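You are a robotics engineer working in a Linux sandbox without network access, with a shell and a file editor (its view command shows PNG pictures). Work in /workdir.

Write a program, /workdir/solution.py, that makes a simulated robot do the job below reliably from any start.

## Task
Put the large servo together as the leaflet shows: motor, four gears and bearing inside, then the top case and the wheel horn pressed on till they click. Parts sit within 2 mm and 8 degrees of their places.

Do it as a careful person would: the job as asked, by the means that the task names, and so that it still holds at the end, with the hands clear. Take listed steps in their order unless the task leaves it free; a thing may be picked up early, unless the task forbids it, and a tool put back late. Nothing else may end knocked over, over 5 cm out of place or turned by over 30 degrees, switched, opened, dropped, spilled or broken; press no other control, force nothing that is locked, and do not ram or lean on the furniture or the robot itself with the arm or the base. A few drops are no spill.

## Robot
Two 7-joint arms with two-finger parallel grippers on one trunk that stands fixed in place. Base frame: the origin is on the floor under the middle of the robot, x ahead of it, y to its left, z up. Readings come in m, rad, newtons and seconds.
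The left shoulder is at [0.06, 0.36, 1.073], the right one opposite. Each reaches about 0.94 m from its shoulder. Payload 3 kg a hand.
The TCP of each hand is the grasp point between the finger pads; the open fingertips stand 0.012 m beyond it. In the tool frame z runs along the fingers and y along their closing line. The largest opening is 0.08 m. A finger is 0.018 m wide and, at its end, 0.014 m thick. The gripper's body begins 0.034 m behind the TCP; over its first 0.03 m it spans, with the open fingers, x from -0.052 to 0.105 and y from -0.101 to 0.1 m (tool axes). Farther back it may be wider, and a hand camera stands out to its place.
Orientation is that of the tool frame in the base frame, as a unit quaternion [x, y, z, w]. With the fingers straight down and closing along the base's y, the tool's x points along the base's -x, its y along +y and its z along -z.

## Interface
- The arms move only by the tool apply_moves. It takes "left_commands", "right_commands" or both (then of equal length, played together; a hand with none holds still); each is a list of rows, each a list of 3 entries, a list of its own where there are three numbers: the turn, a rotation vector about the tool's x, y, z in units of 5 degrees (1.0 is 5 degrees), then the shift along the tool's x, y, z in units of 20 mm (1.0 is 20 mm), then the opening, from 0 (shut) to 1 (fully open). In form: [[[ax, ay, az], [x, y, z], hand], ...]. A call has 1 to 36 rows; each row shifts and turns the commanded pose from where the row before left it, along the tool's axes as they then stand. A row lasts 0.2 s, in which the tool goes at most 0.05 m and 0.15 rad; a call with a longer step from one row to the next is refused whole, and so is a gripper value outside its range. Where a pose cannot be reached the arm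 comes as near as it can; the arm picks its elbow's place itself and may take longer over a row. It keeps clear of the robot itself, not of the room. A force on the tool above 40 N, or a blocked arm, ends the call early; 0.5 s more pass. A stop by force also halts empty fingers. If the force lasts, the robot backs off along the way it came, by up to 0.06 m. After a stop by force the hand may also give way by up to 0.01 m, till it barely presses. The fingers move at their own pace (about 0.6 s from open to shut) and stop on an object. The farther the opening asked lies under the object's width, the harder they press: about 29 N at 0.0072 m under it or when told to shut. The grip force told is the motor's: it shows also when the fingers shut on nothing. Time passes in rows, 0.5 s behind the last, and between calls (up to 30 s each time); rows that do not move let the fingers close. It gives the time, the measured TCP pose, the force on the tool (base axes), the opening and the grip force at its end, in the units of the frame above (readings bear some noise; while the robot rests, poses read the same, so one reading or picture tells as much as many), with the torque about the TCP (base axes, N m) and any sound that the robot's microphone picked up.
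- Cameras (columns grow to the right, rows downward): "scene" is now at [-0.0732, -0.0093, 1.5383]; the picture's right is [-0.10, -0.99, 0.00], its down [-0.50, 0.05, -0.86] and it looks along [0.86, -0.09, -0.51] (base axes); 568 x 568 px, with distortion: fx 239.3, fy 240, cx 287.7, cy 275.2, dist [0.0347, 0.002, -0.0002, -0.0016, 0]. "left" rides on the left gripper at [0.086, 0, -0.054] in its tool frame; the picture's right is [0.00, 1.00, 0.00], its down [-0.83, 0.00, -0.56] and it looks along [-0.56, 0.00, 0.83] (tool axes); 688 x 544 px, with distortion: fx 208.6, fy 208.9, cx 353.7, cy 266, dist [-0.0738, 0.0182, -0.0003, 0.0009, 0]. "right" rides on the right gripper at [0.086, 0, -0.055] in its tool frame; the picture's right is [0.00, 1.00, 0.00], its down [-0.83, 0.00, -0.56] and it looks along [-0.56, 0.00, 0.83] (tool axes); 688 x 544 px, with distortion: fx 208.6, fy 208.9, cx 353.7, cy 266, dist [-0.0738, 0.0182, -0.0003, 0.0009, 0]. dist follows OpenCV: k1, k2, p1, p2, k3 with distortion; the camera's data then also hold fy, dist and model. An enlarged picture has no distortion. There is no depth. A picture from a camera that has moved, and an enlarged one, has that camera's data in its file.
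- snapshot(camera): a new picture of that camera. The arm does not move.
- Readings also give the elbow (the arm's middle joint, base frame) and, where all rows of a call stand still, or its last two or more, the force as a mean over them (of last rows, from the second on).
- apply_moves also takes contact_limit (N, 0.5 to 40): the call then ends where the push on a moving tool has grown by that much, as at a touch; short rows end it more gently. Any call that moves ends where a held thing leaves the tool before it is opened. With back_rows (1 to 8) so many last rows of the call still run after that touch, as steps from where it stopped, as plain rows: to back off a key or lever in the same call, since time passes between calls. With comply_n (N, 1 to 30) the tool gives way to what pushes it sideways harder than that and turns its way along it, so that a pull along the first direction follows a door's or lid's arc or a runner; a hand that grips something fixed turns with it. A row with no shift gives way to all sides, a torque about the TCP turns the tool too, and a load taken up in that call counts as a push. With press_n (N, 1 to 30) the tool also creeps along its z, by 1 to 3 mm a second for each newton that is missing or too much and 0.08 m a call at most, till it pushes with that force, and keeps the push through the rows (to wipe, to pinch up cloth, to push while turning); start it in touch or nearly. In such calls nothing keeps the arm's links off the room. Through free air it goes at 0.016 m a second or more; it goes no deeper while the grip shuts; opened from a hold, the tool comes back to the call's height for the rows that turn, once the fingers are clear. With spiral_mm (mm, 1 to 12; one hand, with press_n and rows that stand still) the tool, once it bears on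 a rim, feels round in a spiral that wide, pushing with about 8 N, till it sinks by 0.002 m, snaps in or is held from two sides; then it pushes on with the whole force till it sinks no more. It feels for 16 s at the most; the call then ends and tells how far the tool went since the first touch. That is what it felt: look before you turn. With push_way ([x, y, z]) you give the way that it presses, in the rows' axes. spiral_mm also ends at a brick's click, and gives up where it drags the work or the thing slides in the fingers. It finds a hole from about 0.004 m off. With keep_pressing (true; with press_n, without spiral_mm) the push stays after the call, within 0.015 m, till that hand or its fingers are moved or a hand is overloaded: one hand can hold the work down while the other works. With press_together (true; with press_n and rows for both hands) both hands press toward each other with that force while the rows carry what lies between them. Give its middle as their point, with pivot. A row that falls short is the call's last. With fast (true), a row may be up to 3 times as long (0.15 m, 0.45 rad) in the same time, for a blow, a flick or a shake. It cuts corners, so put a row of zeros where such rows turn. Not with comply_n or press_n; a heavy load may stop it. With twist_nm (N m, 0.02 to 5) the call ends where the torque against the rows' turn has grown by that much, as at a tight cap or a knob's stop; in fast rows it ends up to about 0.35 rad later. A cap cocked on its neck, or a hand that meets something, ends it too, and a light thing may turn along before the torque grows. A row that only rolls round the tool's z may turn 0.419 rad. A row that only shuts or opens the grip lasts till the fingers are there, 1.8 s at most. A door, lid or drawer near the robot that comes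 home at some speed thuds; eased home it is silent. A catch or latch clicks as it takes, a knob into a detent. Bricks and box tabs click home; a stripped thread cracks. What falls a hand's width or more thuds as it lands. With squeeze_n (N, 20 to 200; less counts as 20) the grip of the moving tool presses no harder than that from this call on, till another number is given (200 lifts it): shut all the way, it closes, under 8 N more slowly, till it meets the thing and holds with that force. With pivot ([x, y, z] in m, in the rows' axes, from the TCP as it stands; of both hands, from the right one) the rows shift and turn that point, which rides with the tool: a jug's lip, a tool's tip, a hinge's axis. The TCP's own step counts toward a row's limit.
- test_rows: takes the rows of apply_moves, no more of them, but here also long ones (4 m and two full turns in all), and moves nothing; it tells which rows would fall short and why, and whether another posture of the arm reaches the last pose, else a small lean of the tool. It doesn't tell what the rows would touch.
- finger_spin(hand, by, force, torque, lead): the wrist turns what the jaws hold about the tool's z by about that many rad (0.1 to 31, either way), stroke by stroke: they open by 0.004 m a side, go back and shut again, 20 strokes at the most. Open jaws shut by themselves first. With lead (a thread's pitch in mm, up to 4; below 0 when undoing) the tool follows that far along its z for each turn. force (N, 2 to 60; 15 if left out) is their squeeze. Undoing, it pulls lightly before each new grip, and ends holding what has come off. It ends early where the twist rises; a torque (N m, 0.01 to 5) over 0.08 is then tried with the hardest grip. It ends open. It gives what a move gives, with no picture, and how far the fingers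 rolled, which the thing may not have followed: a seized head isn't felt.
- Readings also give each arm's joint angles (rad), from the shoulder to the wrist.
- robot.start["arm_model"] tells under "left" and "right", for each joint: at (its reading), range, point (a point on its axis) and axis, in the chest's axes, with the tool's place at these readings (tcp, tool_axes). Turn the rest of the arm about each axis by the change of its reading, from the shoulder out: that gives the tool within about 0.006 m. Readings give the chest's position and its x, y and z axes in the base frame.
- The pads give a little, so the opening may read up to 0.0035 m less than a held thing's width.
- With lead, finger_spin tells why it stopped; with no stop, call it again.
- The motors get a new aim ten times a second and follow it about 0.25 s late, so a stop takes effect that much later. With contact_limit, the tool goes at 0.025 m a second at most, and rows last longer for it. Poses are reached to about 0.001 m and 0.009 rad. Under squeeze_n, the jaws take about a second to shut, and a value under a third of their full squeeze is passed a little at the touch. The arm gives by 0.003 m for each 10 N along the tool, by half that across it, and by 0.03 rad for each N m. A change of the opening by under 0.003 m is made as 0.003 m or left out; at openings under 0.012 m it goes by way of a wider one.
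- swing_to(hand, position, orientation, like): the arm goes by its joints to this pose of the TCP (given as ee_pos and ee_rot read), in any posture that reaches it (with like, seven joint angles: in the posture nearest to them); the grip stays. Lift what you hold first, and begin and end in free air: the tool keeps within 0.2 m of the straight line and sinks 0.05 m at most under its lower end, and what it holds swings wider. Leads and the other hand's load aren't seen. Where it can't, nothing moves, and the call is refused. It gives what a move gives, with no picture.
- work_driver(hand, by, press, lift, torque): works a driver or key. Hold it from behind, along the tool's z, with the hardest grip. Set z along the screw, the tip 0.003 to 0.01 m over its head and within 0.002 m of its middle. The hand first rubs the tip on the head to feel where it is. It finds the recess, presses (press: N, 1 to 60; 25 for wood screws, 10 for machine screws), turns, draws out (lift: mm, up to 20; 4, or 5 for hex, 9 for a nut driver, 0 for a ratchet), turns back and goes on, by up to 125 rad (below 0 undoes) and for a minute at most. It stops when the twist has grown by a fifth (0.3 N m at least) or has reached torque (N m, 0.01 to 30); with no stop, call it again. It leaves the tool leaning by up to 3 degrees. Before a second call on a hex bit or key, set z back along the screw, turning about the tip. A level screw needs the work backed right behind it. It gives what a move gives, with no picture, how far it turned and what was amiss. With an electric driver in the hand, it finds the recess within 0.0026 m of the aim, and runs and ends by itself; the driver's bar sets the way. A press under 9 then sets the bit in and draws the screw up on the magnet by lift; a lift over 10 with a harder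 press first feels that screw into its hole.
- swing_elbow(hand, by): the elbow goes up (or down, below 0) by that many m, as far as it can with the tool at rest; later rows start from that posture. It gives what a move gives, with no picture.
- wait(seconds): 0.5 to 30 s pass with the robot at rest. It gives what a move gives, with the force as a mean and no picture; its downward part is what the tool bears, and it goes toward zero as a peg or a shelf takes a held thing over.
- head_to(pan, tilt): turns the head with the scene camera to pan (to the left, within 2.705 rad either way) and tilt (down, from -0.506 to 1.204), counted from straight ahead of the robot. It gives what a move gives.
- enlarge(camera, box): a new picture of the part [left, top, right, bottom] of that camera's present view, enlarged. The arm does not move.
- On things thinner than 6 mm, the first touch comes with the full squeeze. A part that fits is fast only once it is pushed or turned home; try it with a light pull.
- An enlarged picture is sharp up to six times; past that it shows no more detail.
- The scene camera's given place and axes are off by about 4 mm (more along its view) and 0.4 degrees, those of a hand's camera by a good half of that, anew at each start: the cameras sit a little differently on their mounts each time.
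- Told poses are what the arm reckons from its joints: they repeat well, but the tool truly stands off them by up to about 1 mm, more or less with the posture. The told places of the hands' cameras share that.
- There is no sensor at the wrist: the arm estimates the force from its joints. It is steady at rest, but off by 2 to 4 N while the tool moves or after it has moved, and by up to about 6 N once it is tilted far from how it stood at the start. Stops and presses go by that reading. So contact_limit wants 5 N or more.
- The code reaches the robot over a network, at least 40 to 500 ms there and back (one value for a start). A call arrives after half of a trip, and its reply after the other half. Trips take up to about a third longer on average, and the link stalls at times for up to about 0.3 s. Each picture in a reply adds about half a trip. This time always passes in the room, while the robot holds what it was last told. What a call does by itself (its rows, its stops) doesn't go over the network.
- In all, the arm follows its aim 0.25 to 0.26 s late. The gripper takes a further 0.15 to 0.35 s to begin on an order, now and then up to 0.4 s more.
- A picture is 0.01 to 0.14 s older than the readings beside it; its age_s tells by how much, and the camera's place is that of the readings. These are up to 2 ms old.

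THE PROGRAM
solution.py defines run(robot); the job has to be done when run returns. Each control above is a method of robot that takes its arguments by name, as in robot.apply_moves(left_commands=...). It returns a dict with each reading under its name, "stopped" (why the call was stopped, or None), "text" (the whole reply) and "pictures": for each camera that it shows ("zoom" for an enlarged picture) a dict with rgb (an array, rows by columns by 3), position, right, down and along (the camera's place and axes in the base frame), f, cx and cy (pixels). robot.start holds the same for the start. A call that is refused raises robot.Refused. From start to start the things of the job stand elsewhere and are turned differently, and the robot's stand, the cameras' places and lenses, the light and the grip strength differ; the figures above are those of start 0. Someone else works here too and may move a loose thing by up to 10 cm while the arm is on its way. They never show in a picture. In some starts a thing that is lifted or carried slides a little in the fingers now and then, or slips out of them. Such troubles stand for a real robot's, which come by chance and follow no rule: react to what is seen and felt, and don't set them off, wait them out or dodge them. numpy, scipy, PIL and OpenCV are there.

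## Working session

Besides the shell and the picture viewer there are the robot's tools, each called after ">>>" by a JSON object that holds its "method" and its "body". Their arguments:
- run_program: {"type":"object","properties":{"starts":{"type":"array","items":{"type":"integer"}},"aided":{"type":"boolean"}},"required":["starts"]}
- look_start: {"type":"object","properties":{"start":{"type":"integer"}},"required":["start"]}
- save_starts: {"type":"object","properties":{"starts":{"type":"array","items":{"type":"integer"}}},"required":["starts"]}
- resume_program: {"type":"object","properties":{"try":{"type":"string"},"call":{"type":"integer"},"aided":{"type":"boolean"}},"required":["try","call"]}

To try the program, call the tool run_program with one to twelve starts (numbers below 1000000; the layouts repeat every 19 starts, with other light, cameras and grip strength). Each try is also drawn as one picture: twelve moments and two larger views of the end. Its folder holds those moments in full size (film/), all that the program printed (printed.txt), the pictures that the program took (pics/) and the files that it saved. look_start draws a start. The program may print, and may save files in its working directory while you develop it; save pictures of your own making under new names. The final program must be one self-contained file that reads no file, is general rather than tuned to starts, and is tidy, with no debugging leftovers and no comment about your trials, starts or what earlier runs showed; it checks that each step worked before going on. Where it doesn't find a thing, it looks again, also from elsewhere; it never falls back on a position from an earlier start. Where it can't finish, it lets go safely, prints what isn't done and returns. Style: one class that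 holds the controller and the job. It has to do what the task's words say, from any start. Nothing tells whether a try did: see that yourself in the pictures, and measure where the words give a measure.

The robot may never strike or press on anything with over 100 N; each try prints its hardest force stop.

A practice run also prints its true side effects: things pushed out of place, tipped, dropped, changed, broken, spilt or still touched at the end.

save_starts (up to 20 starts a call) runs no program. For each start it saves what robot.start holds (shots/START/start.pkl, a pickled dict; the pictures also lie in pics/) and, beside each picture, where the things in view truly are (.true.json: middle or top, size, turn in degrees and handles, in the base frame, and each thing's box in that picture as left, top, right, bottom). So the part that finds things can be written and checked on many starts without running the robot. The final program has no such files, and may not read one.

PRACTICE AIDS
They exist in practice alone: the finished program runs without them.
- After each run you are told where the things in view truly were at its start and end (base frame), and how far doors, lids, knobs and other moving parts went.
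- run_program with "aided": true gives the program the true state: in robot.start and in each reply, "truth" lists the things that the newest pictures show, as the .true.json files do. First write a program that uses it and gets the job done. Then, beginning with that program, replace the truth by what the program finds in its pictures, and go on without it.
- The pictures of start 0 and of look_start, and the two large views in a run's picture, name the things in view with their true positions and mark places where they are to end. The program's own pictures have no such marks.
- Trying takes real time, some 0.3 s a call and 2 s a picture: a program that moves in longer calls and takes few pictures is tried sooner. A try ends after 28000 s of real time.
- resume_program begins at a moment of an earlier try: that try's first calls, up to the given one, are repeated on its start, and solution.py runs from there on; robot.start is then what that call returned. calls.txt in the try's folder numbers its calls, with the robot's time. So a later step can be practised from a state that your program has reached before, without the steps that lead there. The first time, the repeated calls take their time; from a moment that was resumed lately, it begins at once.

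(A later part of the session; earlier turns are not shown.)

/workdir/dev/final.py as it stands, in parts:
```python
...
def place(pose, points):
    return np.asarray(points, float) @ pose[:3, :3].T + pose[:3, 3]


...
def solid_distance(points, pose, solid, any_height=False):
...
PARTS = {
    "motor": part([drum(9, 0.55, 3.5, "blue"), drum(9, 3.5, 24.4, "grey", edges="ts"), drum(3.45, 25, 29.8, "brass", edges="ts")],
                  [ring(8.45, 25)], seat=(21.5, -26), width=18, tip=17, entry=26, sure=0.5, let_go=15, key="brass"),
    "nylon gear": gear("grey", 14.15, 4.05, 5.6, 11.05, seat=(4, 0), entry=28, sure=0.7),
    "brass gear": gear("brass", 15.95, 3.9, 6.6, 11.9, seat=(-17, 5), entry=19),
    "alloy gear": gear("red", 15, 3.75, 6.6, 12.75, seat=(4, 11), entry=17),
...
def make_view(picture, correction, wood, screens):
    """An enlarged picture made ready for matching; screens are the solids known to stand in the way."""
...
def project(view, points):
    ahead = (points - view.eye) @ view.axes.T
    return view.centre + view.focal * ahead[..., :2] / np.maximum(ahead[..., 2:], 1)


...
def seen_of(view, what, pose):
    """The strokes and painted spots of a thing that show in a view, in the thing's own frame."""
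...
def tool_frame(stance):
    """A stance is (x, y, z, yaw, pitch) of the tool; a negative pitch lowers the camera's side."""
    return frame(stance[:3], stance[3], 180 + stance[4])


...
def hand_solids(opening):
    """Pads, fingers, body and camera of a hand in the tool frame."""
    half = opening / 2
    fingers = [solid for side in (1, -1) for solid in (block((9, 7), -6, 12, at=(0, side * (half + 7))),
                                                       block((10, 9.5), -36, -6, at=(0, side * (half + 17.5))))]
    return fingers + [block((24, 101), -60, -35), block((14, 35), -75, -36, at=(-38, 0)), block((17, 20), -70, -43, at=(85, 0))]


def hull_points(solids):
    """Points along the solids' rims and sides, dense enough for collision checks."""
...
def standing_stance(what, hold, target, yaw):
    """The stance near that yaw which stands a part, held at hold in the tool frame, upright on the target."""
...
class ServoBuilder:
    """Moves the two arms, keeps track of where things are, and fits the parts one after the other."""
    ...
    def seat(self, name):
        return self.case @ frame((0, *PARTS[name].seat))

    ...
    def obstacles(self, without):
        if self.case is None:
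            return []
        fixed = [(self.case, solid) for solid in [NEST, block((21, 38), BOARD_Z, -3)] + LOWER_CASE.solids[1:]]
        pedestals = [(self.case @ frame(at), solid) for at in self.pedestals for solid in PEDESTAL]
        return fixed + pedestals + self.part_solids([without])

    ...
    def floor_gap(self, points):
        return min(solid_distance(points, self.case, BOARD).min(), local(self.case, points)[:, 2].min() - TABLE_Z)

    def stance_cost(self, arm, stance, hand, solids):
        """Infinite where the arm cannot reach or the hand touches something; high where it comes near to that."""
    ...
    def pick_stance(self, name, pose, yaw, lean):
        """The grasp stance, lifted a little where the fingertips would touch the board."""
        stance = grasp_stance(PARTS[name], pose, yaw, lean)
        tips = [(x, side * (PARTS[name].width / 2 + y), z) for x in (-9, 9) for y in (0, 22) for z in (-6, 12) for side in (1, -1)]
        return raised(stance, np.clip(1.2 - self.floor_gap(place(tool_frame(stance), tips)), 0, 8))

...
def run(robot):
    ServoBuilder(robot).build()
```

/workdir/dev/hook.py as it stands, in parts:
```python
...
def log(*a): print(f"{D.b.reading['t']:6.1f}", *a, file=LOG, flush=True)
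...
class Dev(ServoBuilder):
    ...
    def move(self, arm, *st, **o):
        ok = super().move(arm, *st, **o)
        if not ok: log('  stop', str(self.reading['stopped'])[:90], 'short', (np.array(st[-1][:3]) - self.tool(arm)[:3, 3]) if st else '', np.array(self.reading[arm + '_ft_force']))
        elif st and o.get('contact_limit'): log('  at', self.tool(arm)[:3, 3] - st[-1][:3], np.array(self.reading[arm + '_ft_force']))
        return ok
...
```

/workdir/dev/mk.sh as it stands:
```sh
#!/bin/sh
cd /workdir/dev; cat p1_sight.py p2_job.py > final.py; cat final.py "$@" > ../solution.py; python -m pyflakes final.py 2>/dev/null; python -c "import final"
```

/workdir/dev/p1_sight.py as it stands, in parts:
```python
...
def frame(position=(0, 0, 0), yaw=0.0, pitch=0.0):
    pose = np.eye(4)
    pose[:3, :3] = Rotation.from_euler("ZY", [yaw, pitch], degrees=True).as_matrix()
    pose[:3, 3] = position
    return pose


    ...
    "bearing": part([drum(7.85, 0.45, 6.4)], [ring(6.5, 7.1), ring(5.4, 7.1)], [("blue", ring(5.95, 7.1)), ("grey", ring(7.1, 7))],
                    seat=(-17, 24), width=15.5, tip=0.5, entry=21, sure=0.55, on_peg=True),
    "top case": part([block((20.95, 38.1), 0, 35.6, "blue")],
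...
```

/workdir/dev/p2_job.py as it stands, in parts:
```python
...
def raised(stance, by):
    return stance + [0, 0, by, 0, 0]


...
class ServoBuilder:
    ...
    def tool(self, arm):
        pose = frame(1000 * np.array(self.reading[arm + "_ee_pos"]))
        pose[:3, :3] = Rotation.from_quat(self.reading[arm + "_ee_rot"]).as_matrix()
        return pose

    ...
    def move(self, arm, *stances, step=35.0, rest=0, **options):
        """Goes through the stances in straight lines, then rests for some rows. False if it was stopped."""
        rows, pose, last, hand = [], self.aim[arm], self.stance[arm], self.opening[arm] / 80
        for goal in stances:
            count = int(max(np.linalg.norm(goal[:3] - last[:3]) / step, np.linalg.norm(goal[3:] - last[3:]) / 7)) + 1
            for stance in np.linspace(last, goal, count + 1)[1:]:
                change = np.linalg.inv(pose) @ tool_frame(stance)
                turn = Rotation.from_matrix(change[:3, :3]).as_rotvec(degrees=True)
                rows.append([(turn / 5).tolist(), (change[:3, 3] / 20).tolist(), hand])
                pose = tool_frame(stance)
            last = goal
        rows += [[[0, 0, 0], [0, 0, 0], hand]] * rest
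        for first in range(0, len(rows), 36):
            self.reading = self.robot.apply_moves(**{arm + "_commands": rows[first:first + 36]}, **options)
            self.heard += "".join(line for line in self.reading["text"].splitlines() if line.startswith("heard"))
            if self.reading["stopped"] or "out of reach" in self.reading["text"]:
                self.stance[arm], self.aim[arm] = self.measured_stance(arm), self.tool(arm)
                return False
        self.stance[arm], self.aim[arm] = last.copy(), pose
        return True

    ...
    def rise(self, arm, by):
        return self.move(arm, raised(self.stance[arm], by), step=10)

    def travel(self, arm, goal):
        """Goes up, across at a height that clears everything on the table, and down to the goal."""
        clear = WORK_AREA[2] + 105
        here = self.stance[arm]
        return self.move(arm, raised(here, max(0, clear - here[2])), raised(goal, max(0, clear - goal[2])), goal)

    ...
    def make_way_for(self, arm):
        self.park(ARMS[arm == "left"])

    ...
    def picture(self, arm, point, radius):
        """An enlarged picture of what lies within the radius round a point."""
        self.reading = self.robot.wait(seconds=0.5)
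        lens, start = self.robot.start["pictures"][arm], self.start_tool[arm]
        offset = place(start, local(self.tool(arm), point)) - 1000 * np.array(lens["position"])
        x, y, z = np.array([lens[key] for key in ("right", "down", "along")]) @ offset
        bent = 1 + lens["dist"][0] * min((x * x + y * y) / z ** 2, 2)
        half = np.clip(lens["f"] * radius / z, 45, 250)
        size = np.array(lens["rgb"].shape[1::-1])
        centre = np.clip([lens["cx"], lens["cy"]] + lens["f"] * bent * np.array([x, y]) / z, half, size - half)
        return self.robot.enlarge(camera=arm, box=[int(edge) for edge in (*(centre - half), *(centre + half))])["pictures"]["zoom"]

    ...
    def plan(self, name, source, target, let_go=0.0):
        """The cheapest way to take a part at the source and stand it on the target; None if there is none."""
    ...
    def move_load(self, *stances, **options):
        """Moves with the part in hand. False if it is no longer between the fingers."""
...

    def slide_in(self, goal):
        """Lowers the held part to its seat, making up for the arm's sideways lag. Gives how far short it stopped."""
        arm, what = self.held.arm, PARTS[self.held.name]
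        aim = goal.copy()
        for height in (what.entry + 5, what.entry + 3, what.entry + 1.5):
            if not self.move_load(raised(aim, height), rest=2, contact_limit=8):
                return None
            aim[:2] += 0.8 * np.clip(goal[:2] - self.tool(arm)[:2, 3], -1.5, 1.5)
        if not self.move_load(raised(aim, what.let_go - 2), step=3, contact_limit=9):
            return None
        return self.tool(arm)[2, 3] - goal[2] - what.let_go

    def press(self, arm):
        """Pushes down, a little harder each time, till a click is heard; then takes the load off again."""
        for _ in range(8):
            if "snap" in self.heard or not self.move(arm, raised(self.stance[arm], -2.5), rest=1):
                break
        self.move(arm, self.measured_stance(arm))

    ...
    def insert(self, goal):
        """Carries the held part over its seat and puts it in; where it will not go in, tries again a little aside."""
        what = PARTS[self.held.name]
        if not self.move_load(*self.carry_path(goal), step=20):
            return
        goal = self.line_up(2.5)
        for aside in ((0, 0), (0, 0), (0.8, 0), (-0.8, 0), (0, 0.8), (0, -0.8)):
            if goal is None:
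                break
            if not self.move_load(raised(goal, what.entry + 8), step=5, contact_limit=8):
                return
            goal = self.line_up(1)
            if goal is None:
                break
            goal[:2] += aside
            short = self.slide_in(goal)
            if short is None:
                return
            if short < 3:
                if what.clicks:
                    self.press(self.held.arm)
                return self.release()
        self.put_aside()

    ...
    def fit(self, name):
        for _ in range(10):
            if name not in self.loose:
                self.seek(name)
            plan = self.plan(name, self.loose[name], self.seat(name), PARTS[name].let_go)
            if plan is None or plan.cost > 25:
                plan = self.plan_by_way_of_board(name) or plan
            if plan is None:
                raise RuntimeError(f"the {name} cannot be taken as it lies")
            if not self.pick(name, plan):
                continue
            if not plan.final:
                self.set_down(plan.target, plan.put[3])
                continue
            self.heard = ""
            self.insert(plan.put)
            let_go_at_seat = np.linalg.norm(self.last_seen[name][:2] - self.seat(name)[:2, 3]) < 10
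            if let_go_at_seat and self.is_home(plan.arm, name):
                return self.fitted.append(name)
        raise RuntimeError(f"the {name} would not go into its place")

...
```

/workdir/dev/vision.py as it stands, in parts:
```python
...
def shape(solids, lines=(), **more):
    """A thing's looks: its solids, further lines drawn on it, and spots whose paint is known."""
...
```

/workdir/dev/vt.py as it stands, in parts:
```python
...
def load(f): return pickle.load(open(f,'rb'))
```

```bash
cd /workdir/dev; head -12 ../runs/014_start3/log.txt | cut -c1-600; ls ../shots | head -30; cat > st.py <<'EOF'
# rebuild a builder state offline from a run's view pickle
import pickle, sys, numpy as np, cv2
import final as F
from final import *
np.set_printoptions(precision=2, suppress=True, linewidth=200)
class Rb: pass
def builder(run, n, start=None):
    d=pickle.load(open(f'../runs/{run}/v{n:03d}.pkl','rb'))
    r=Rb(); s=start if start is not None else int(run.split('start')[1])%19
    r.start=pickle.load(open(f'../shots/{s}/start.pkl','rb'))
    b=ServoBuilder(r); b.case=d['case']; b.loose=dict(d['loose']); b.fitted=list(d['fitted']); b.pedestals=list(d['pedestals']); return b,d
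def view(run,n):
    d=pickle.load(open(f'../runs/{run}/v{n:03d}.pkl','rb')); pic=dict(d['pic']); pic['rgb']=cv2.imdecode(pic['rgb'],1)
    v=make_view(pic,d['corr'],d['wood'],d['screens']); v.rgb=pic['rgb']; v.d=d; v.n=n; return v
def fits(run):
    L=[]; f=open(f'../runs/{run}/fits.pkl','rb')
    while True:
        try: L.append(pickle.load(f))
        except EOFError: return L
def draw(view,items,size=400,crop=1.12):
    im=view.rgb[...,::-1].astype(float); im=(255*(im/np.percentile(im,99.5)).clip(0,1)**0.8).astype(np.uint8)
    L=[project(view,place(pose,seen_of(view,th,pose).lines)) for th,pose in items]
    U=np.vstack(L).reshape(-1,2) if crop and L else np.zeros((0,2))
    if len(U)==0: U=np.array([[0,0],im.shape[1::-1]]); crop=1
    m=(U.min(0)+U.max(0))/2; s=size/((U.max(0)-U.min(0)).max()*crop+6)
    M=np.array([[-s,0,size/2+s*m[0]],[0,-s,size/2+s*m[1]]]); big=cv2.warpAffine(im,M,(size,size),flags=cv2.INTER_CUBIC)
    for k,l in enumerate(L):
        for a,b in l@M[:,:2].T+M[:,2]:
            a,b=a+.25*(b-a),b-.25*(b-a)
            cv2.line(big,tuple(int(x*16) for x in a),tuple(int(x*16) for x in b),[(0,255,0),(255,255,0),(255,0,255)][k%3],1,cv2.LINE_AA,4)
    return big
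EOF
cat > t9.py <<'EOF'
from st import *
b,d=builder('014_start3',51); b.fitted.append('output gear')
name='bearing'; what=PARTS[name]; src=b.loose[name]; print(src[:3,3], b.case[:3,3], b.pedestals)
solids=b.obstacles(name)
opened,loos=(hull_points(hand_solids(what.width+g)) for g in (16,6))
for lean in (-8,-14,-20,-27):
    pick=b.pick_stance(name,src,0,lean)
    pts=place(tool_frame(pick),opened)
    gaps=[solid_distance(pts,p,s).min() for p,s in solids]; k=np.argmin(gaps)
    print(lean,pick,'pick gap',gaps[k],solids[k][0][:3,3],solids[k][1].radius,'floor',b.floor_gap(pts), b.stance_cost('right',pick,opened,solids))
    hold=np.linalg.inv(tool_frame(pick))@src
    for yaw in (0,45,90):
        put=standing_stance(what,hold,b.seat(name),yaw); pts=place(tool_frame(put),loos)
        gaps=[solid_distance(pts,p,s).min() for p,s in solids]; k=np.argmin(gaps)
        print('    ',put,'gap',gaps[k],solids[k][0][:3,3],solids[k][1].radius,b.stance_cost('right',put,loos,solids))
EOF
python t9.py; grep -n -i "bearing" core1.py aided1.py | head -20
```

```text
   8.9     0 calibrate pads 2.09 [0.86 0.62 0.77] [698.93 137.2  979.35] yaw -53.1 tilt 179.7
   8.9     0 calibrate pads 2.09 [0.86 0.62 0.77] [698.93 137.2  979.35] yaw -53.1 tilt 179.7
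  31.7     0 calibrate pads 2.07 [0.85 0.61 0.95] [ 698.95 -138.47  982.59] yaw -126.9 tilt 179.7
  31.7     0 calibrate pads 2.07 [0.85 0.61 0.95] [ 698.95 -138.47  982.59] yaw -126.9 tilt 179.7
  39.8     5 sight_case case 1.46 [0.74 0.36 0.61] [776.37   9.62 784.34] yaw -0.3 tilt 0.0
  39.8 survey {'left': array([-2.24, -0.83, -0.76]), 'right': array([-2.26,  1.12,  2.89])} missing [] {'top case': [807.0, -256.0, 750.0], 'alloy gear': [817.0, 135.0, 758.0], 'horn': [624.0, -231.0, 751.0], 'brass gear': [704.0, 140.0, 758.0], 'output gear': [705.0, 231.0, 758.0], 'nylon gear': [815.0, 226.0, 758.0], 'motor': [829.0, -146.0, 750.0], 'bearing': [704.0, -105.0, 758.0]} (33.4s)
  68.5     6 sight_loose motor 1.47 [0.67 0.4  0.72] [ 830.17 -144.29  752.27] yaw 0.0 tilt 0.0
  70.8   at [-0.09  0.25  0.55] [0.6 1.  1.2]
  71.9     7 sight_loose motor 1.40 [0.66 0.37 0.61] [ 830.35 -143.95  752.49] yaw 0.0 tilt 0.0
  73.3   at [-0.47 -0.58 -0.06] [-0.9 -0.3  1.2]
  75.0 pick motor True right cost 8 pick [ 828. -146.  782.   20.  -27.] put [776.  30. 790.  80. -27.] jaws 16.6 (0.5s)
  80.3     8 sight_held motor 1.43 [0.7  0.36 0.68] [776.73  28.66 828.05] yaw 60.1 tilt 6.5
0
1
10
11
12
13
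14
15
16
17
18
2
3
4
5
6
7
8
9
[ 704.49 -104.61  757.9 ] [775.43  10.05 784.71] [array([ 40.11, 125.23, -26.  ]), array([-72.79, 130.43, -26.  ]), array([-72.9 , 221.19, -26.  ]), array([ 37.06, 216.66, -26.  ]), array([ -71.24, -114.63,  -26.  ])]
-8 [ 704.07 -104.61  771.54    0.     -8.  ] pick gap 9.279975156435574 [ 704.07 -104.51  758.71] 6.5 floor 7.687778007151913 0.4325241073216134
     [775.    -6.95 822.35   0.    -8.  ] gap 1.3618743981723196 [775.44  14.05 795.71] 6.6 inf
     [775.12  -7.25 822.35  45.    -8.  ] gap 1.4499999999999975 [775.41  -6.95 801.71] 14.95 inf
     [775.41  -7.37 822.35  90.    -8.  ] gap 1.4499999999999975 [775.41  -6.95 801.71] 14.95 inf
-14 [ 703.77 -104.61  772.22    0.    -14.  ] pick gap 9.274610994899843 [ 704.07 -104.51  758.71] 6.5 floor 7.687778007151913 0.43271204899935106
     [774.69  -6.95 823.03   0.   -14.  ] gap 0.7511378790797119 [775.44  14.05 795.71] 6.6 inf
     [774.9   -7.47 823.03  45.   -14.  ] gap 1.4499999999999975 [775.41  -6.95 801.71] 14.95 inf
     [775.41  -7.68 823.03  90.   -14.  ] gap 1.4499999999999975 [775.41  -6.95 801.71] 14.95 inf
-20 [ 703.47 -104.61  772.76    0.    -20.  ] pick gap 9.241398997308677 [ 704.07 -104.51  758.71] 6.5 floor 7.687778007151913 0.4328952920465212
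     [774.39  -6.95 823.57   0.   -20.  ] gap 0.7499999999999947 [775.44  14.05 795.71] 6.6 inf
     [774.69  -7.68 823.57  45.   -20.  ] gap 1.4499999999999975 [775.41  -6.95 801.71] 14.95 inf
     [775.41  -7.98 823.57  90.   -20.  ] gap 1.4499999999999975 [775.41  -6.95 801.71] 14.95 inf
-27 [ 703.13 -104.61  773.18    0.    -27.  ] pick gap 9.312915823622884 [ 704.07 -104.51  758.71] 6.5 floor 7.687778007151913 0.4331004436974503
     [774.05  -6.95 823.99   0.   -27.  ] gap 0.7499999999999947 [775.44  14.05 795.71] 6.6 inf
     [774.45  -7.92 823.99  45.   -27.  ] gap 1.4499999999999975 [775.41  -6.95 801.71] 14.95 inf
     [775.41  -8.32 823.99  90.   -27.  ] gap 1.4499999999999975 [775.41  -6.95 801.71] 14.95 inf
core1.py:19:    "bearing": Record(seat=(-17, 24), solids=[(0, 0, 7.8, 0, 7)], width=15.5, tip=0.5, entry=45, let_go=0, period=0),
aided1.py:3:TRUE = {'motor': 'servo motor', 'bearing': 'ball bearing', 'top case': 'servo top case', 'horn': 'wheel horn'}
```

```bash
cd /workdir/runs/014_start3; sed -n 12,62p log.txt | cut -c1-170; grep '  at ' log.txt | tail -32
```

```text
  80.3     8 sight_held motor 1.43 [0.7  0.36 0.68] [776.73  28.66 828.05] yaw 60.1 tilt 6.5
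  81.8     9 sight_case case 1.35 [0.71 0.41 0.49] [775.17   9.73 784.94] yaw -0.5 tilt 0.0
  81.8 line_up motor [774.54  28.28 790.96  80.   -33.51] hold [15.13 -0.31 28.38] (0.6s)
  84.7   at [-0.04 -0.48  0.14] [0.1 0.6 0.3]
  85.8     10 sight_held motor 1.25 [0.64 0.31 0.66] [775.37  30.79 793.02] yaw 60.2 tilt 0.1
  87.3     11 sight_case case 1.28 [0.67 0.36 0.52] [775.33   9.89 785.19] yaw -0.6 tilt 0.0
  87.3 line_up motor [774.69  28.31 791.06  80.   -33.62] hold [15.  -0.3 28.3] (0.5s)
  89.0   at [-0.09 -0.41  0.14] [ 0.1 -0.4  1. ]
  90.2   at [-0.17 -0.74 -0.06] [-0.2 -0.7  1.2]
  91.5   at [ 0.06 -0.27  0.64] [-0.9 -0.5  1.1]
  92.9   stop stopped in row 4 (right hand): the force on the tool changed by as much as was asked; the  short [ -0.62  -0.14 -12.54] [-0.8  0.2  2.3]
  92.9 slide_in motor short 10.536061281027514 (0.0s)
  94.0   at [-1.09 -0.31 -0.26] [-0.1 -0.9 -0.6]
  95.1     12 sight_held motor 1.31 [0.68 0.32 0.66] [774.94  31.83 793.11] yaw 59.6 tilt 0.8
  96.6     13 sight_case case 1.14 [0.67 0.33 0.45] [775.78  10.27 785.29] yaw -0.6 tilt 0.0
  96.6 line_up motor [774.83  28.37 791.04  80.   -32.71] hold [14.17 -0.57 28.63] (0.5s)
  98.3   at [-0.93 -0.37  0.56] [ 1.  -1.1  0.1]
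  99.5   at [-0.47  0.13  0.16] [ 0.2 -0.7  0.3]
 100.8   at [-0.66  0.38  0.16] [ 0.3 -1.8  0.7]
 102.2   stop stopped in row 4 (right hand): the force on the tool changed by as much as was asked; the  short [  0.56   0.76 -11.56] [-0.8 -1.5  0.3]
 102.2 slide_in motor short 9.559842470045282 (0.0s)
 103.3   at [-0.43  1.03 -0.04] [ 0.3  0.3 -0.2]
 104.4     14 sight_held motor 1.29 [0.66 0.31 0.66] [775.17  32.83 792.98] yaw 60.1 tilt 0.1
 105.9     15 sight_case case 1.28 [0.68 0.36 0.51] [775.65  10.17 785.24] yaw -0.7 tilt 0.0
 105.9 line_up motor [775.    28.21 791.26  80.   -32.53] hold [14.21 -0.27 28.91] (0.5s)
 107.6   at [-0.7   1.09 -0.16] [ 1.1 -0.1  1.1]
 108.8   at [-0.27  0.86 -0.26] [ 1.3 -0.2  0.5]
 110.1   at [-0.13  0.95  0.24] [ 1.4 -0.2  0.5]
 111.5   stop stopped in row 4 (right hand): the force on the tool changed by as much as was asked; the  short [ -0.12  -0.52 -12.14] [-0.7 -0.7 -0.3]
 111.5 slide_in motor short 10.144272529024533 (0.0s)
 112.6   at [ 0.4  -0.11 -0.26] [-1.3 -2.5 -1.4]
 113.7     16 sight_held motor 1.18 [0.62 0.28 0.64] [777.04  31.63 792.69] yaw 60.1 tilt 0.3
 115.2     17 sight_case case 1.31 [0.68 0.37 0.53] [775.87  10.42 785.25] yaw -0.5 tilt 0.0
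 115.2 line_up motor [775.09  28.22 791.44  80.   -32.79] hold [14.22 -0.32 29.13] (0.5s)
 116.9   at [ 0.01  0.48 -0.04] [-0.5 -1.7 -0.1]
 118.2   at [0.02 0.87 0.16] [ 0.4 -2.3 -0.1]
 119.4   at [-0.07  0.86 -0.24] [ 0.  -1.9 -0.7]
 121.0   at [ 0.56 -0.57  2.26] [-0.1 -3.9  5.6]
 121.0 slide_in motor short 0.2589917613977377 (0.0s)
 125.8     18 sight_case case 1.23 [0.68 0.38 0.45] [774.95   9.97 785.25] yaw -0.9 tilt 0.0
 127.5     19 sight_seated motor 1.64 [0.78 0.43 0.86] [775.41  31.34 760.05] yaw -0.9 tilt 0.0
 127.5 sight_seated motor 0.794055244356741 (0.5s)
 137.9     20 sight_loose nylon gear 1.25 [0.6  0.32 0.95] [813.72 225.37 759.58] yaw 0.0 tilt 0.0
 140.3   at [ 0.19 -0.27  0.29] [-2.5 -1.7  1. ]
 141.4     21 sight_loose nylon gear 1.31 [0.6  0.35 0.9 ] [813.57 225.53 759.72] yaw 0.0 tilt 0.0
 142.9   at [ 0.34 -0.53  0.04] [-0.6 -0.9  0.2]
 144.3 pick nylon gear True left cost 5 pick [814. 226. 776.   0.  -8.] put [775.  14. 803. -70.  -8.] jaws 8.6 (0.4s)
 150.4     22 sight_held nylon gear 1.13 [0.54 0.3  0.96] [775.77  12.97 829.07] yaw -69.8 tilt 2.4
 151.8     23 sight_case case 1.18 [0.68 0.32 0.49] [775.15   9.58 784.52] yaw -0.4 tilt 0.0
 151.8 line_up nylon gear [773.6   16.26 803.43 -70.   -10.49] hold [ 0.44  0.57 19.15] (0.6s)
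 153.5   at [-0.3   0.04  0.37] [ 0.6 -2.9  1.5]
 116.9   at [ 0.01  0.48 -0.04] [-0.5 -1.7 -0.1]
 118.2   at [0.02 0.87 0.16] [ 0.4 -2.3 -0.1]
 119.4   at [-0.07  0.86 -0.24] [ 0.  -1.9 -0.7]
 121.0   at [ 0.56 -0.57  2.26] [-0.1 -3.9  5.6]
 140.3   at [ 0.19 -0.27  0.29] [-2.5 -1.7  1. ]
 142.9   at [ 0.34 -0.53  0.04] [-0.6 -0.9  0.2]
 153.5   at [-0.3   0.04  0.37] [ 0.6 -2.9  1.5]
 157.8   at [-0.21  0.37 -0.24] [ 0.8 -1.7  1.5]
 159.0   at [-0.97 -0.23  0.06] [ 0.1 -1.3  1.8]
 160.2   at [0.18 0.04 0.16] [-0.8 -1.7  2.5]
 163.1   at [-0.12  0.18  2.96] [ 0.  -1.3  5.6]
 176.2   at [ 0.04 -0.78  1.  ] [-1.6 -1.1  2.6]
 178.8   at [-0.31 -0.27  0.2 ] [-1.4 -1.1  2.2]
 188.9   at [-0.05 -0.08  0.51] [ 0.2 -1.9  2.5]
 193.2   at [ 0.34 -0.16  0.84] [-0.3 -2.3  2.5]
 194.5   at [-0.19 -0.08  0.84] [-0.3 -1.7  1.5]
 195.7   at [-0.66 -0.04  0.74] [-0.2 -1.1  1.8]
 197.9   at [ 0.08 -0.01  2.84] [-2.2 -1.   5. ]
 211.0   at [-1.06 -0.85  1.15] [-0.7 -1.1  2.9]
 213.5   at [-0.53 -0.5   0.79] [-1.2 -2.2  2.3]
 223.5   at [ 0.07 -0.29  1.2 ] [ 0.1 -1.3  1.9]
 227.7   at [-0.11 -0.54  1.2 ] [ 0.9 -1.3  1. ]
 228.9   at [ 0.21 -0.27  1.  ] [ 0.1 -1.7  1.6]
 230.1   at [-0.15 -0.75  0.8 ] [ 0.4 -1.6  1.7]
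 232.2   at [-0.3 -0.4  2.8] [-1.1 -1.3  4.8]
 247.7   at [-0.64 -0.37  0.84] [-1.1  0.   2. ]
 250.2   at [-0.23 -0.68  1.07] [0.2 1.  1.8]
 261.4   at [-0.41  0.07  1.72] [-1.4 -0.8  1.1]
 265.6   at [-0.35  0.65  1.56] [-0.4 -0.3  1.4]
 266.9   at [0.17 0.17 1.56] [-1.7 -0.6  2.4]
 268.1   at [-0.47 -0.31  1.46] [-1.1 -1.   1.5]
 269.6   at [0.09 0.25 2.56] [-1.8 -1.4  4.2]
```

```bash
cd /workdir/dev; cat exp.py; cat > exp.py <<'EOF'

def run(robot):
    np.set_printoptions(precision=2, suppress=True, linewidth=200)
    b = ServoBuilder(robot); arm='right'; b.make_way_for(arm)
    g = np.array([775., 30, 900, 80, -30]); out=open('exp.txt','w')
    def rep(tag):
        e=[b.tool(arm)[:3,3]-b.aim[arm][:3,3]]
        for k in range(2):
            b.reading=robot.wait(seconds=0.5+k); e.append(b.tool(arm)[:3,3]-b.aim[arm][:3,3])
        print(tag, b.stance[arm][:3]-g[:3], *e, file=out)
    b.travel(arm,g); rep('travel')
    for k in range(6): b.move(arm,raised(b.stance[arm],-2),rest=2,contact_limit=8); rep('down2 cl')
    for k in range(5): b.move(arm,b.stance[arm]+[0,.4,0,0,0],rest=2); rep('y.4')
    for k in range(2): b.move(arm,raised(b.stance[arm],-6),step=3,contact_limit=8); rep('down6 cl')
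    for k in range(5): b.move(arm,b.stance[arm]+[0,-.4,0,0,0],rest=2); rep('y-.4')
    for k in range(2): b.move(arm,raised(b.stance[arm],-6),step=3); rep('down6')
    for k in range(4): b.move(arm,b.stance[arm]+[.4,0,0,0,0],rest=2); rep('x.4')
    for k in range(4): b.move(arm,b.stance[arm]+[-.4,0,0,0,0],rest=2); rep('x-.4')
    for k in range(3):
        b.move(arm,g,step=5); rep('up')
        b.move(arm,raised(g,-15),step=3,contact_limit=8); rep('down15 cl')
    for k in range(3):
        b.move(arm,g,step=5); rep('up')
        b.move(arm,raised(g,-15),step=1); rep('down15 slow')
    for k in range(2):
        b.reading=robot.swing_to(hand=arm,position=(g[:3]/1000).tolist(),orientation=Rotation.from_matrix(tool_frame(g)[:3,:3]).as_quat().tolist(),like=b.reading[arm+'_joint angles'])
        b.aim[arm]=tool_frame(g); b.stance[arm]=g.copy(); rep('swing')
        b.move(arm,raised(g,-15),step=3,contact_limit=8); rep('down15 cl')
EOF
./mk.sh exp.py
```

```text
np.set_printoptions(precision=2, suppress=True, linewidth=200)
def run(robot):
    b = ServoBuilder(robot); arm = 'right'
    print(list(robot.enlarge(camera=arm, box=[200, 200, 300, 300]).keys()), list(robot.snapshot(camera=arm).keys())[:6])
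    b.park('left')
    g = np.array([775, -20, 900, 30, -14.])
    def err():
        d = b.measured_stance(arm) - b.stance[arm]; return d
    b.move(arm, g)
    for d, o in (([0, 0, -30, 0, 0], dict(step=10)), ([0, 0, -3, 0, 0], {}), ([0.6, 0, -2, 0, 0], {}), ([0, -0.6, -2, 0, 0], dict(contact_limit=8)), ([-60, -100, 40, 50, 0], dict(step=20))):
        g = g + d; b.move(arm, g, **o); out = [err()]
        for w in (0.5, 0.5, 2):
            b.reading = robot.wait(seconds=w); out.append(err())
        print(*out)
```

>>> {"method": "run_program", "body": {"starts": [3]}}

```text
start 3: the program ran to its end; ended at 219 s after 136 calls; force stops 0; side effects: none; picture: runs/015_start3/film.png
truly, at the start (base frame, m): servo motor middle [0.83, -0.144, 0.767], turned -131.0 degrees; nylon gear middle [0.815, 0.225, 0.766], turned -90.0 degrees; brass gear middle [0.705, 0.14, 0.766], turned -90.0 degrees; alloy gear middle [0.815, 0.135, 0.767], turned -90.0 degrees; output gear middle [0.705, 0.23, 0.774], turned -90.0 degrees; ball bearing middle [0.705, -0.105, 0.764], turned -90.0 degrees; servo top case middle [0.808, -0.254, 0.77], turned -62.0 degrees; wheel horn middle [0.625, -0.23, 0.759], turned -53.0 degrees; gear grease jar middle [0.64, 0.37, 0.769], turned -90.0 degrees; canopy polish bottle middle [0.715, 0.37, 0.789], turned -90.0 degrees; bearing oil bottle middle [0.79, 0.37, 0.78], turned -90.0 degrees; folded teal t-shirt middle [0.688, -0.435, 0.771], turned -89.0 degrees; red towel middle [0.73, 0.537, 0.763], its own corners [[0.682, 0.52, 0.745], [0.672, 0.455, 0.746], [0.792, 0.552, 0.745], [0.777, 0.639, 0.752]], 21% lying open; lower servo case middle [0.775, 0.01, 0.783], turned -90.0 degrees; servo building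 board middle [0.755, 0.01, 0.754], turned -90.0 degrees; folded teal t-shirt middle [0.697, -0.442, 0.75], turned -91.0 degrees
truly, at the end (base frame, m): servo motor middle [0.83, -0.144, 0.767], turned -131.0 degrees; nylon gear middle [0.815, 0.225, 0.766], turned -90.0 degrees; brass gear middle [0.705, 0.14, 0.766], turned -90.0 degrees; alloy gear middle [0.815, 0.135, 0.767], turned -90.0 degrees; output gear middle [0.705, 0.23, 0.774], turned -90.0 degrees; ball bearing middle [0.705, -0.105, 0.764], turned -90.0 degrees; servo top case middle [0.808, -0.254, 0.77], turned -62.0 degrees; wheel horn middle [0.625, -0.23, 0.759], turned -53.0 degrees; lower servo case middle [0.775, 0.01, 0.783], turned -90.0 degrees; servo building board middle [0.755, 0.01, 0.754], turned -90.0 degrees; servo leaflet middle [1.051, 0.093, 0.873], turned -100.0 degrees; gear grease jar middle [0.64, 0.37, 0.769], turned -90.0 degrees; canopy polish bottle middle [0.715, 0.37, 0.789], turned -90.0 degrees; bearing oil bottle middle [0.79, 0.37, 0.78], turned -90.0 degrees; red towel middle [0.73, 0.537, 0.763], its own corners [[0.682, 0.52, 0.745], [0.672, 0.455, 0.746], [0.792, 0.552, 0.745], [0.777, 0.639, 0.752]], 21% lying open; caddy middle [0.745, 0.535, 0.756], turned -90.0 degrees
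```

```bash
cd /workdir/runs; cat 015*/exp.txt
```

```text
travel [0. 0. 0.] [ 0.  -0.3 -0.2] [-0.2 -0.2 -0.2] [-0.1 -0.2 -0.2]
down2 cl [ 0.  0. -2.] [ 0.  -0.1  0. ] [-0.1 -0.1  0. ] [ 0.  -0.1  0. ]
down2 cl [ 0.  0. -4.] [ 0.  -0.1 -0.1] [ 0.  -0.2  0. ] [ 0.  -0.2 -0.1]
down2 cl [ 0.  0. -6.] [ 0.   0.  -0.3] [ 0.1 -0.1 -0.2] [ 0.1 -0.1 -0.3]
down2 cl [ 0.  0. -8.] [0.  0.  0.1] [ 0.  -0.1  0.2] [0.  0.  0.2]
down2 cl [  0.   0. -10.] [-0.2 -0.2  0. ] [-0.2 -0.2  0. ] [-0.2 -0.2  0. ]
down2 cl [  0.   0. -12.] [-0.2 -0.2 -0.1] [-0.2 -0.2  0. ] [-0.2 -0.2  0. ]
y.4 [  0.    0.4 -12. ] [-0.2 -0.6  0. ] [-0.2 -0.6 -0.1] [-0.2 -0.6 -0.1]
y.4 [  0.    0.8 -12. ] [0.2 0.2 0. ] [0.3 0.2 0.1] [0.3 0.2 0. ]
y.4 [  0.    1.2 -12. ] [ 0.3 -0.2  0. ] [ 0.3 -0.2  0. ] [ 0.3 -0.2  0. ]
y.4 [  0.    1.6 -12. ] [ 0.3 -0.6  0. ] [ 0.2 -0.6  0. ] [ 0.3 -0.6  0. ]
y.4 [  0.   2. -12.] [ 0.2 -0.3 -0.1] [ 0.2 -0.2 -0.1] [ 0.2 -0.2 -0.1]
down6 cl [  0.   2. -18.] [-0.4 -0.2 -0.4] [-0.3 -0.2 -0.2] [-0.3 -0.2 -0.3]
down6 cl [  0.   2. -24.] [-0.3 -0.3 -0.4] [-0.4 -0.3 -0.2] [-0.4 -0.3 -0.3]
y-.4 [  0.    1.6 -24. ] [-0.4  0.1 -0.3] [-0.4  0.1 -0.3] [-0.4  0.1 -0.3]
y-.4 [  0.    1.2 -24. ] [-0.5 -0.4 -0.1] [-0.5 -0.4 -0.2] [-0.5 -0.4 -0.2]
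y-.4 [  0.    0.8 -24. ] [-0.5  0.  -0.2] [-0.5  0.  -0.2] [-0.5  0.  -0.2]
y-.4 [  0.    0.4 -24. ] [-0.5  0.4 -0.2] [-0.5  0.4 -0.2] [-0.5  0.4 -0.2]
y-.4 [  0.   0. -24.] [ 0.3 -0.3 -0.1] [ 0.3 -0.3 -0.1] [ 0.3 -0.2 -0.1]
down6 [  0.   0. -30.] [ 0.5 -0.4  0.7] [ 0.5 -0.5  0.8] [ 0.5 -0.5  0.7]
down6 [  0.   0. -36.] [ 0.2 -0.2  0.3] [ 0.2 -0.2  0.4] [ 0.2 -0.2  0.3]
x.4 [  0.4   0.  -36. ] [-0.2 -0.2  0.3] [-0.2 -0.2  0.3] [-0.2 -0.2  0.3]
x.4 [  0.8   0.  -36. ] [-0.6 -0.2  0.3] [-0.6 -0.2  0.3] [-0.6 -0.2  0.3]
x.4 [  1.2   0.  -36. ] [ 0.1 -0.6  0.3] [ 0.1 -0.6  0.3] [ 0.1 -0.6  0.3]
x.4 [  1.6   0.  -36. ] [-0.3 -0.6  0.3] [-0.3 -0.6  0.3] [-0.3 -0.6  0.3]
x-.4 [  1.2   0.  -36. ] [ 0.1 -0.6  0.3] [ 0.1 -0.6  0.3] [ 0.1 -0.6  0.3]
x-.4 [  0.8   0.  -36. ] [-0.4 -0.3  0.3] [-0.4 -0.3  0.2] [-0.4 -0.3  0.2]
x-.4 [  0.4   0.  -36. ] [ 0.  -0.3  0.2] [ 0.  -0.3  0.2] [ 0.  -0.3  0.2]
x-.4 [  0.   0. -36.] [ 0.4 -0.3  0.2] [ 0.4 -0.3  0.2] [ 0.4 -0.3  0.2]
up [0. 0. 0.] [-0.1 -0.6  0.1] [-0.1 -0.5 -0.1] [-0.1 -0.5 -0.1]
down15 cl [  0.   0. -15.] [-0.1 -0.5  0.3] [-0.1 -0.5  0.3] [-0.1 -0.5  0.3]
up [0. 0. 0.] [ 0.1 -0.5 -0.1] [ 0.1 -0.4  0. ] [ 0.1 -0.4  0. ]
down15 cl [  0.   0. -15.] [-0.3  0.5  0.6] [-0.2  0.4  0.3] [-0.2  0.4  0.3]
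up [0. 0. 0.] [ 0.   0.4 -0.2] [-0.1  0.5 -0.4] [-0.1  0.5 -0.4]
down15 cl [  0.   0. -15.] [ 0.2  0.8 -0.1] [ 0.1  0.8 -0.1] [ 0.1  0.8 -0.1]
up [0. 0. 0.] [0.  0.9 0.5] [0.  1.  0.2] [0.  1.  0.3]
down15 slow [  0.   0. -15.] [0.  1.1 0.1] [0.  1.1 0.2] [0.  1.1 0.2]
up [0. 0. 0.] [ 0.2  1.  -0.3] [ 0.2  1.1 -0.3] [ 0.2  1.1 -0.2]
down15 slow [  0.   0. -15.] [-0.2 -0.3 -0.8] [-0.1 -0.2 -0.5] [-0.1 -0.2 -0.5]
up [0. 0. 0.] [ 0.   0.4 -0.4] [ 0.   0.5 -0.6] [ 0.   0.5 -0.6]
down15 slow [  0.   0. -15.] [-0.3  0.4 -0.6] [-0.2  0.3 -0.5] [-0.2  0.3 -0.5]
swing [0. 0. 0.] [ 0.1 -0.1 -0.2] [0.1 0.2 0.2] [0.1 0.2 0.2]
down15 cl [  0.   0. -15.] [0.  0.3 0.2] [0.  0.2 0.3] [0.  0.2 0.3]
swing [0. 0. 0.] [-0.1  0.4  0.3] [0.  0.4 0.2] [0.  0.4 0.3]
down15 cl [  0.   0. -15.] [-0.1  0.3 -0.5] [ 0.1  0.2 -0.3] [ 0.1  0.2 -0.3]
```

```bash
cd /workdir/dev; python - <<'EOF'
import re
s=open('p1_sight.py').read()
s=s.replace("seat=(-17, 24), width=15.5, tip=0.5,","seat=(-17, 24), width=15.5, tip=1.3,")
open('p1_sight.py','w').write(s)
s=open('p2_job.py').read()
s=s.replace('''            if self.reading["stopped"] or "out of reach" in self.reading["text"]:
''','''            if self.reading["stopped"] or "out of reach" in self.reading["text"] or "press_n" in options:
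''')
s=s.replace('''        self.reading = self.robot.wait(seconds=0.5)
        lens,''','''        self.reading = self.robot.wait(seconds=0.5)
        self.aim[arm] = frame(0.3 * (self.tool(arm) - self.aim[arm])[:3, 3]) @ self.aim[arm]
        lens,''')
a=s.index('    def slide_in'); b=s.index('    def press(self')
s=s[:a]+'''    def slide_in(self, goal):
        """Lowers the held part to its seat, feeling for the way in if it catches. Gives how far short it stopped."""
        arm, what = self.held.arm, PARTS[self.held.name]
        bottom = goal[2] + what.let_go
        if self.move_load(raised(goal, what.let_go - 2), step=3, contact_limit=9) and self.tool(arm)[2, 3] > bottom + 3:
            down = -tool_frame(goal)[2, :3]
            self.move_load(rest=3, press_n=9, spiral_mm=3, push_way=down.tolist())
        return self.tool(arm)[2, 3] - bottom if self.held else None

'''+s[b:]
s=s.replace('''            goal[:2] += aside
''','''            goal[:2] += aside
            if not self.move_load(raised(goal, what.entry + 3), contact_limit=8):
                return
''')
s=s.replace('''            if not self.pick(name, plan):
                continue
''','''            if not self.pick(name, plan):
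                self.rise(plan.arm, 50)
                continue
''')
open('p2_job.py','w').write(s)
s=open('hook.py').read()
s=s.replace("""        if not ok: log(""","""        if 'press_n' in o: log('  SPIRAL', self.reading['text'][:400].replace('\\n', ' | '))
        if not ok: log(""")
open('hook.py','w').write(s)
EOF
cat > force_off.py <<'EOF'

_si = Dev.slide_in; SEEN = set()
def slide_in(self, goal):
    n = self.held.name
    if n not in SEEN:
        SEEN.add(n); goal = goal + np.array([1.5, 1.0, 0, 0, 0]) * (1 if n in ('motor', 'horn') else 1.5)
        self.move(self.held.arm, raised(goal, PARTS[n].entry + 3))
    return _si(self, goal)
Dev.slide_in = slide_in
EOF
./mk.sh hook.py force_off.py
```

```text
(no output)
```

>>> {"method": "run_program", "body": {"starts": [3]}}

```text
start 3: the program ran to its end; ended at 621 s after 408 calls; force stops 0; side effects: none; picture: runs/016_start3/film.png
truly, at the start (base frame, m): servo motor middle [0.83, -0.144, 0.767], turned -131.0 degrees; nylon gear middle [0.815, 0.225, 0.766], turned -90.0 degrees; brass gear middle [0.705, 0.14, 0.766], turned -90.0 degrees; alloy gear middle [0.815, 0.135, 0.767], turned -90.0 degrees; output gear middle [0.705, 0.23, 0.774], turned -90.0 degrees; ball bearing middle [0.705, -0.105, 0.764], turned -90.0 degrees; servo top case middle [0.808, -0.254, 0.77], turned -62.0 degrees; wheel horn middle [0.625, -0.23, 0.759], turned -53.0 degrees; gear grease jar middle [0.64, 0.37, 0.769], turned -90.0 degrees; canopy polish bottle middle [0.715, 0.37, 0.789], turned -90.0 degrees; bearing oil bottle middle [0.79, 0.37, 0.78], turned -90.0 degrees; folded teal t-shirt middle [0.688, -0.435, 0.771], turned -89.0 degrees; red towel middle [0.73, 0.537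, 0.763], its own corners [[0.682, 0.52, 0.745], [0.672, 0.455, 0.746], [0.792, 0.552, 0.745], [0.777, 0.639, 0.752]], 21% lying open; lower servo case middle [0.775, 0.01, 0.783], turned -90.0 degrees; servo building board middle [0.755, 0.01, 0.754], turned -90.0 degrees; folded teal t-shirt middle [0.697, -0.442, 0.75], turned -91.0 degrees
truly, at the end (base frame, m): servo motor middle [0.775, 0.032, 0.775], turned -73.0 degrees; nylon gear middle [0.776, 0.014, 0.791], turned -159.0 degrees; brass gear middle [0.776, -0.006, 0.797], turned -131.0 degrees; alloy gear middle [0.776, 0.014, 0.803], turned -159.0 degrees; output gear middle [0.776, -0.006, 0.817], turned 171.0 degrees; ball bearing middle [0.776, -0.006, 0.814], turned -98.0 degrees; servo top case middle [0.776, 0.01, 0.804], turned -90.0 degrees; wheel horn middle [0.776, -0.006, 0.83], turned 1.0 degrees; gear grease jar middle [0.64, 0.37, 0.769], turned -90.0 degrees; folded teal t-shirt middle [0.688, -0.435, 0.771], turned -89.0 degrees; canopy polish bottle middle [0.715, 0.37, 0.789], turned -90.0 degrees; folded teal t-shirt middle [0.697, -0.442, 0.75], turned -91.0 degrees; red towel middle [0.73, 0.537, 0.763], its own corners [[0.682, 0.52, 0.745], [0.672, 0.455, 0.746], [0.792, 0.552, 0.745], [0.777, 0.639, 0.752]], 21% lying open; bearing oil bottle middle [0.79, 0.37, 0.78], turned -90.0 degrees; caddy middle [0.745, 0.535, 0.756], turned -90.0 degrees
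302 slide_in bearing short 23.189520493904638
316 slide_in bearing short 3.5259623619431295
340 slide_in bearing short 22.84981075285293
365 slide_in bearing short 3.2867040748531053
379 sight_seated bearing 1.7970064966602872
408 sight_seated bearing 2.0557051663292887
442 sight_seated bearing 1.6567099411088286
480 sight_seated bearing 1.9718413737673461
517 sight_seated bearing 1.283642433936051
554 slide_in top case short 4.970048442116081
572 sight_seated top case -1.4020846906927305
The servo is assembled.
```

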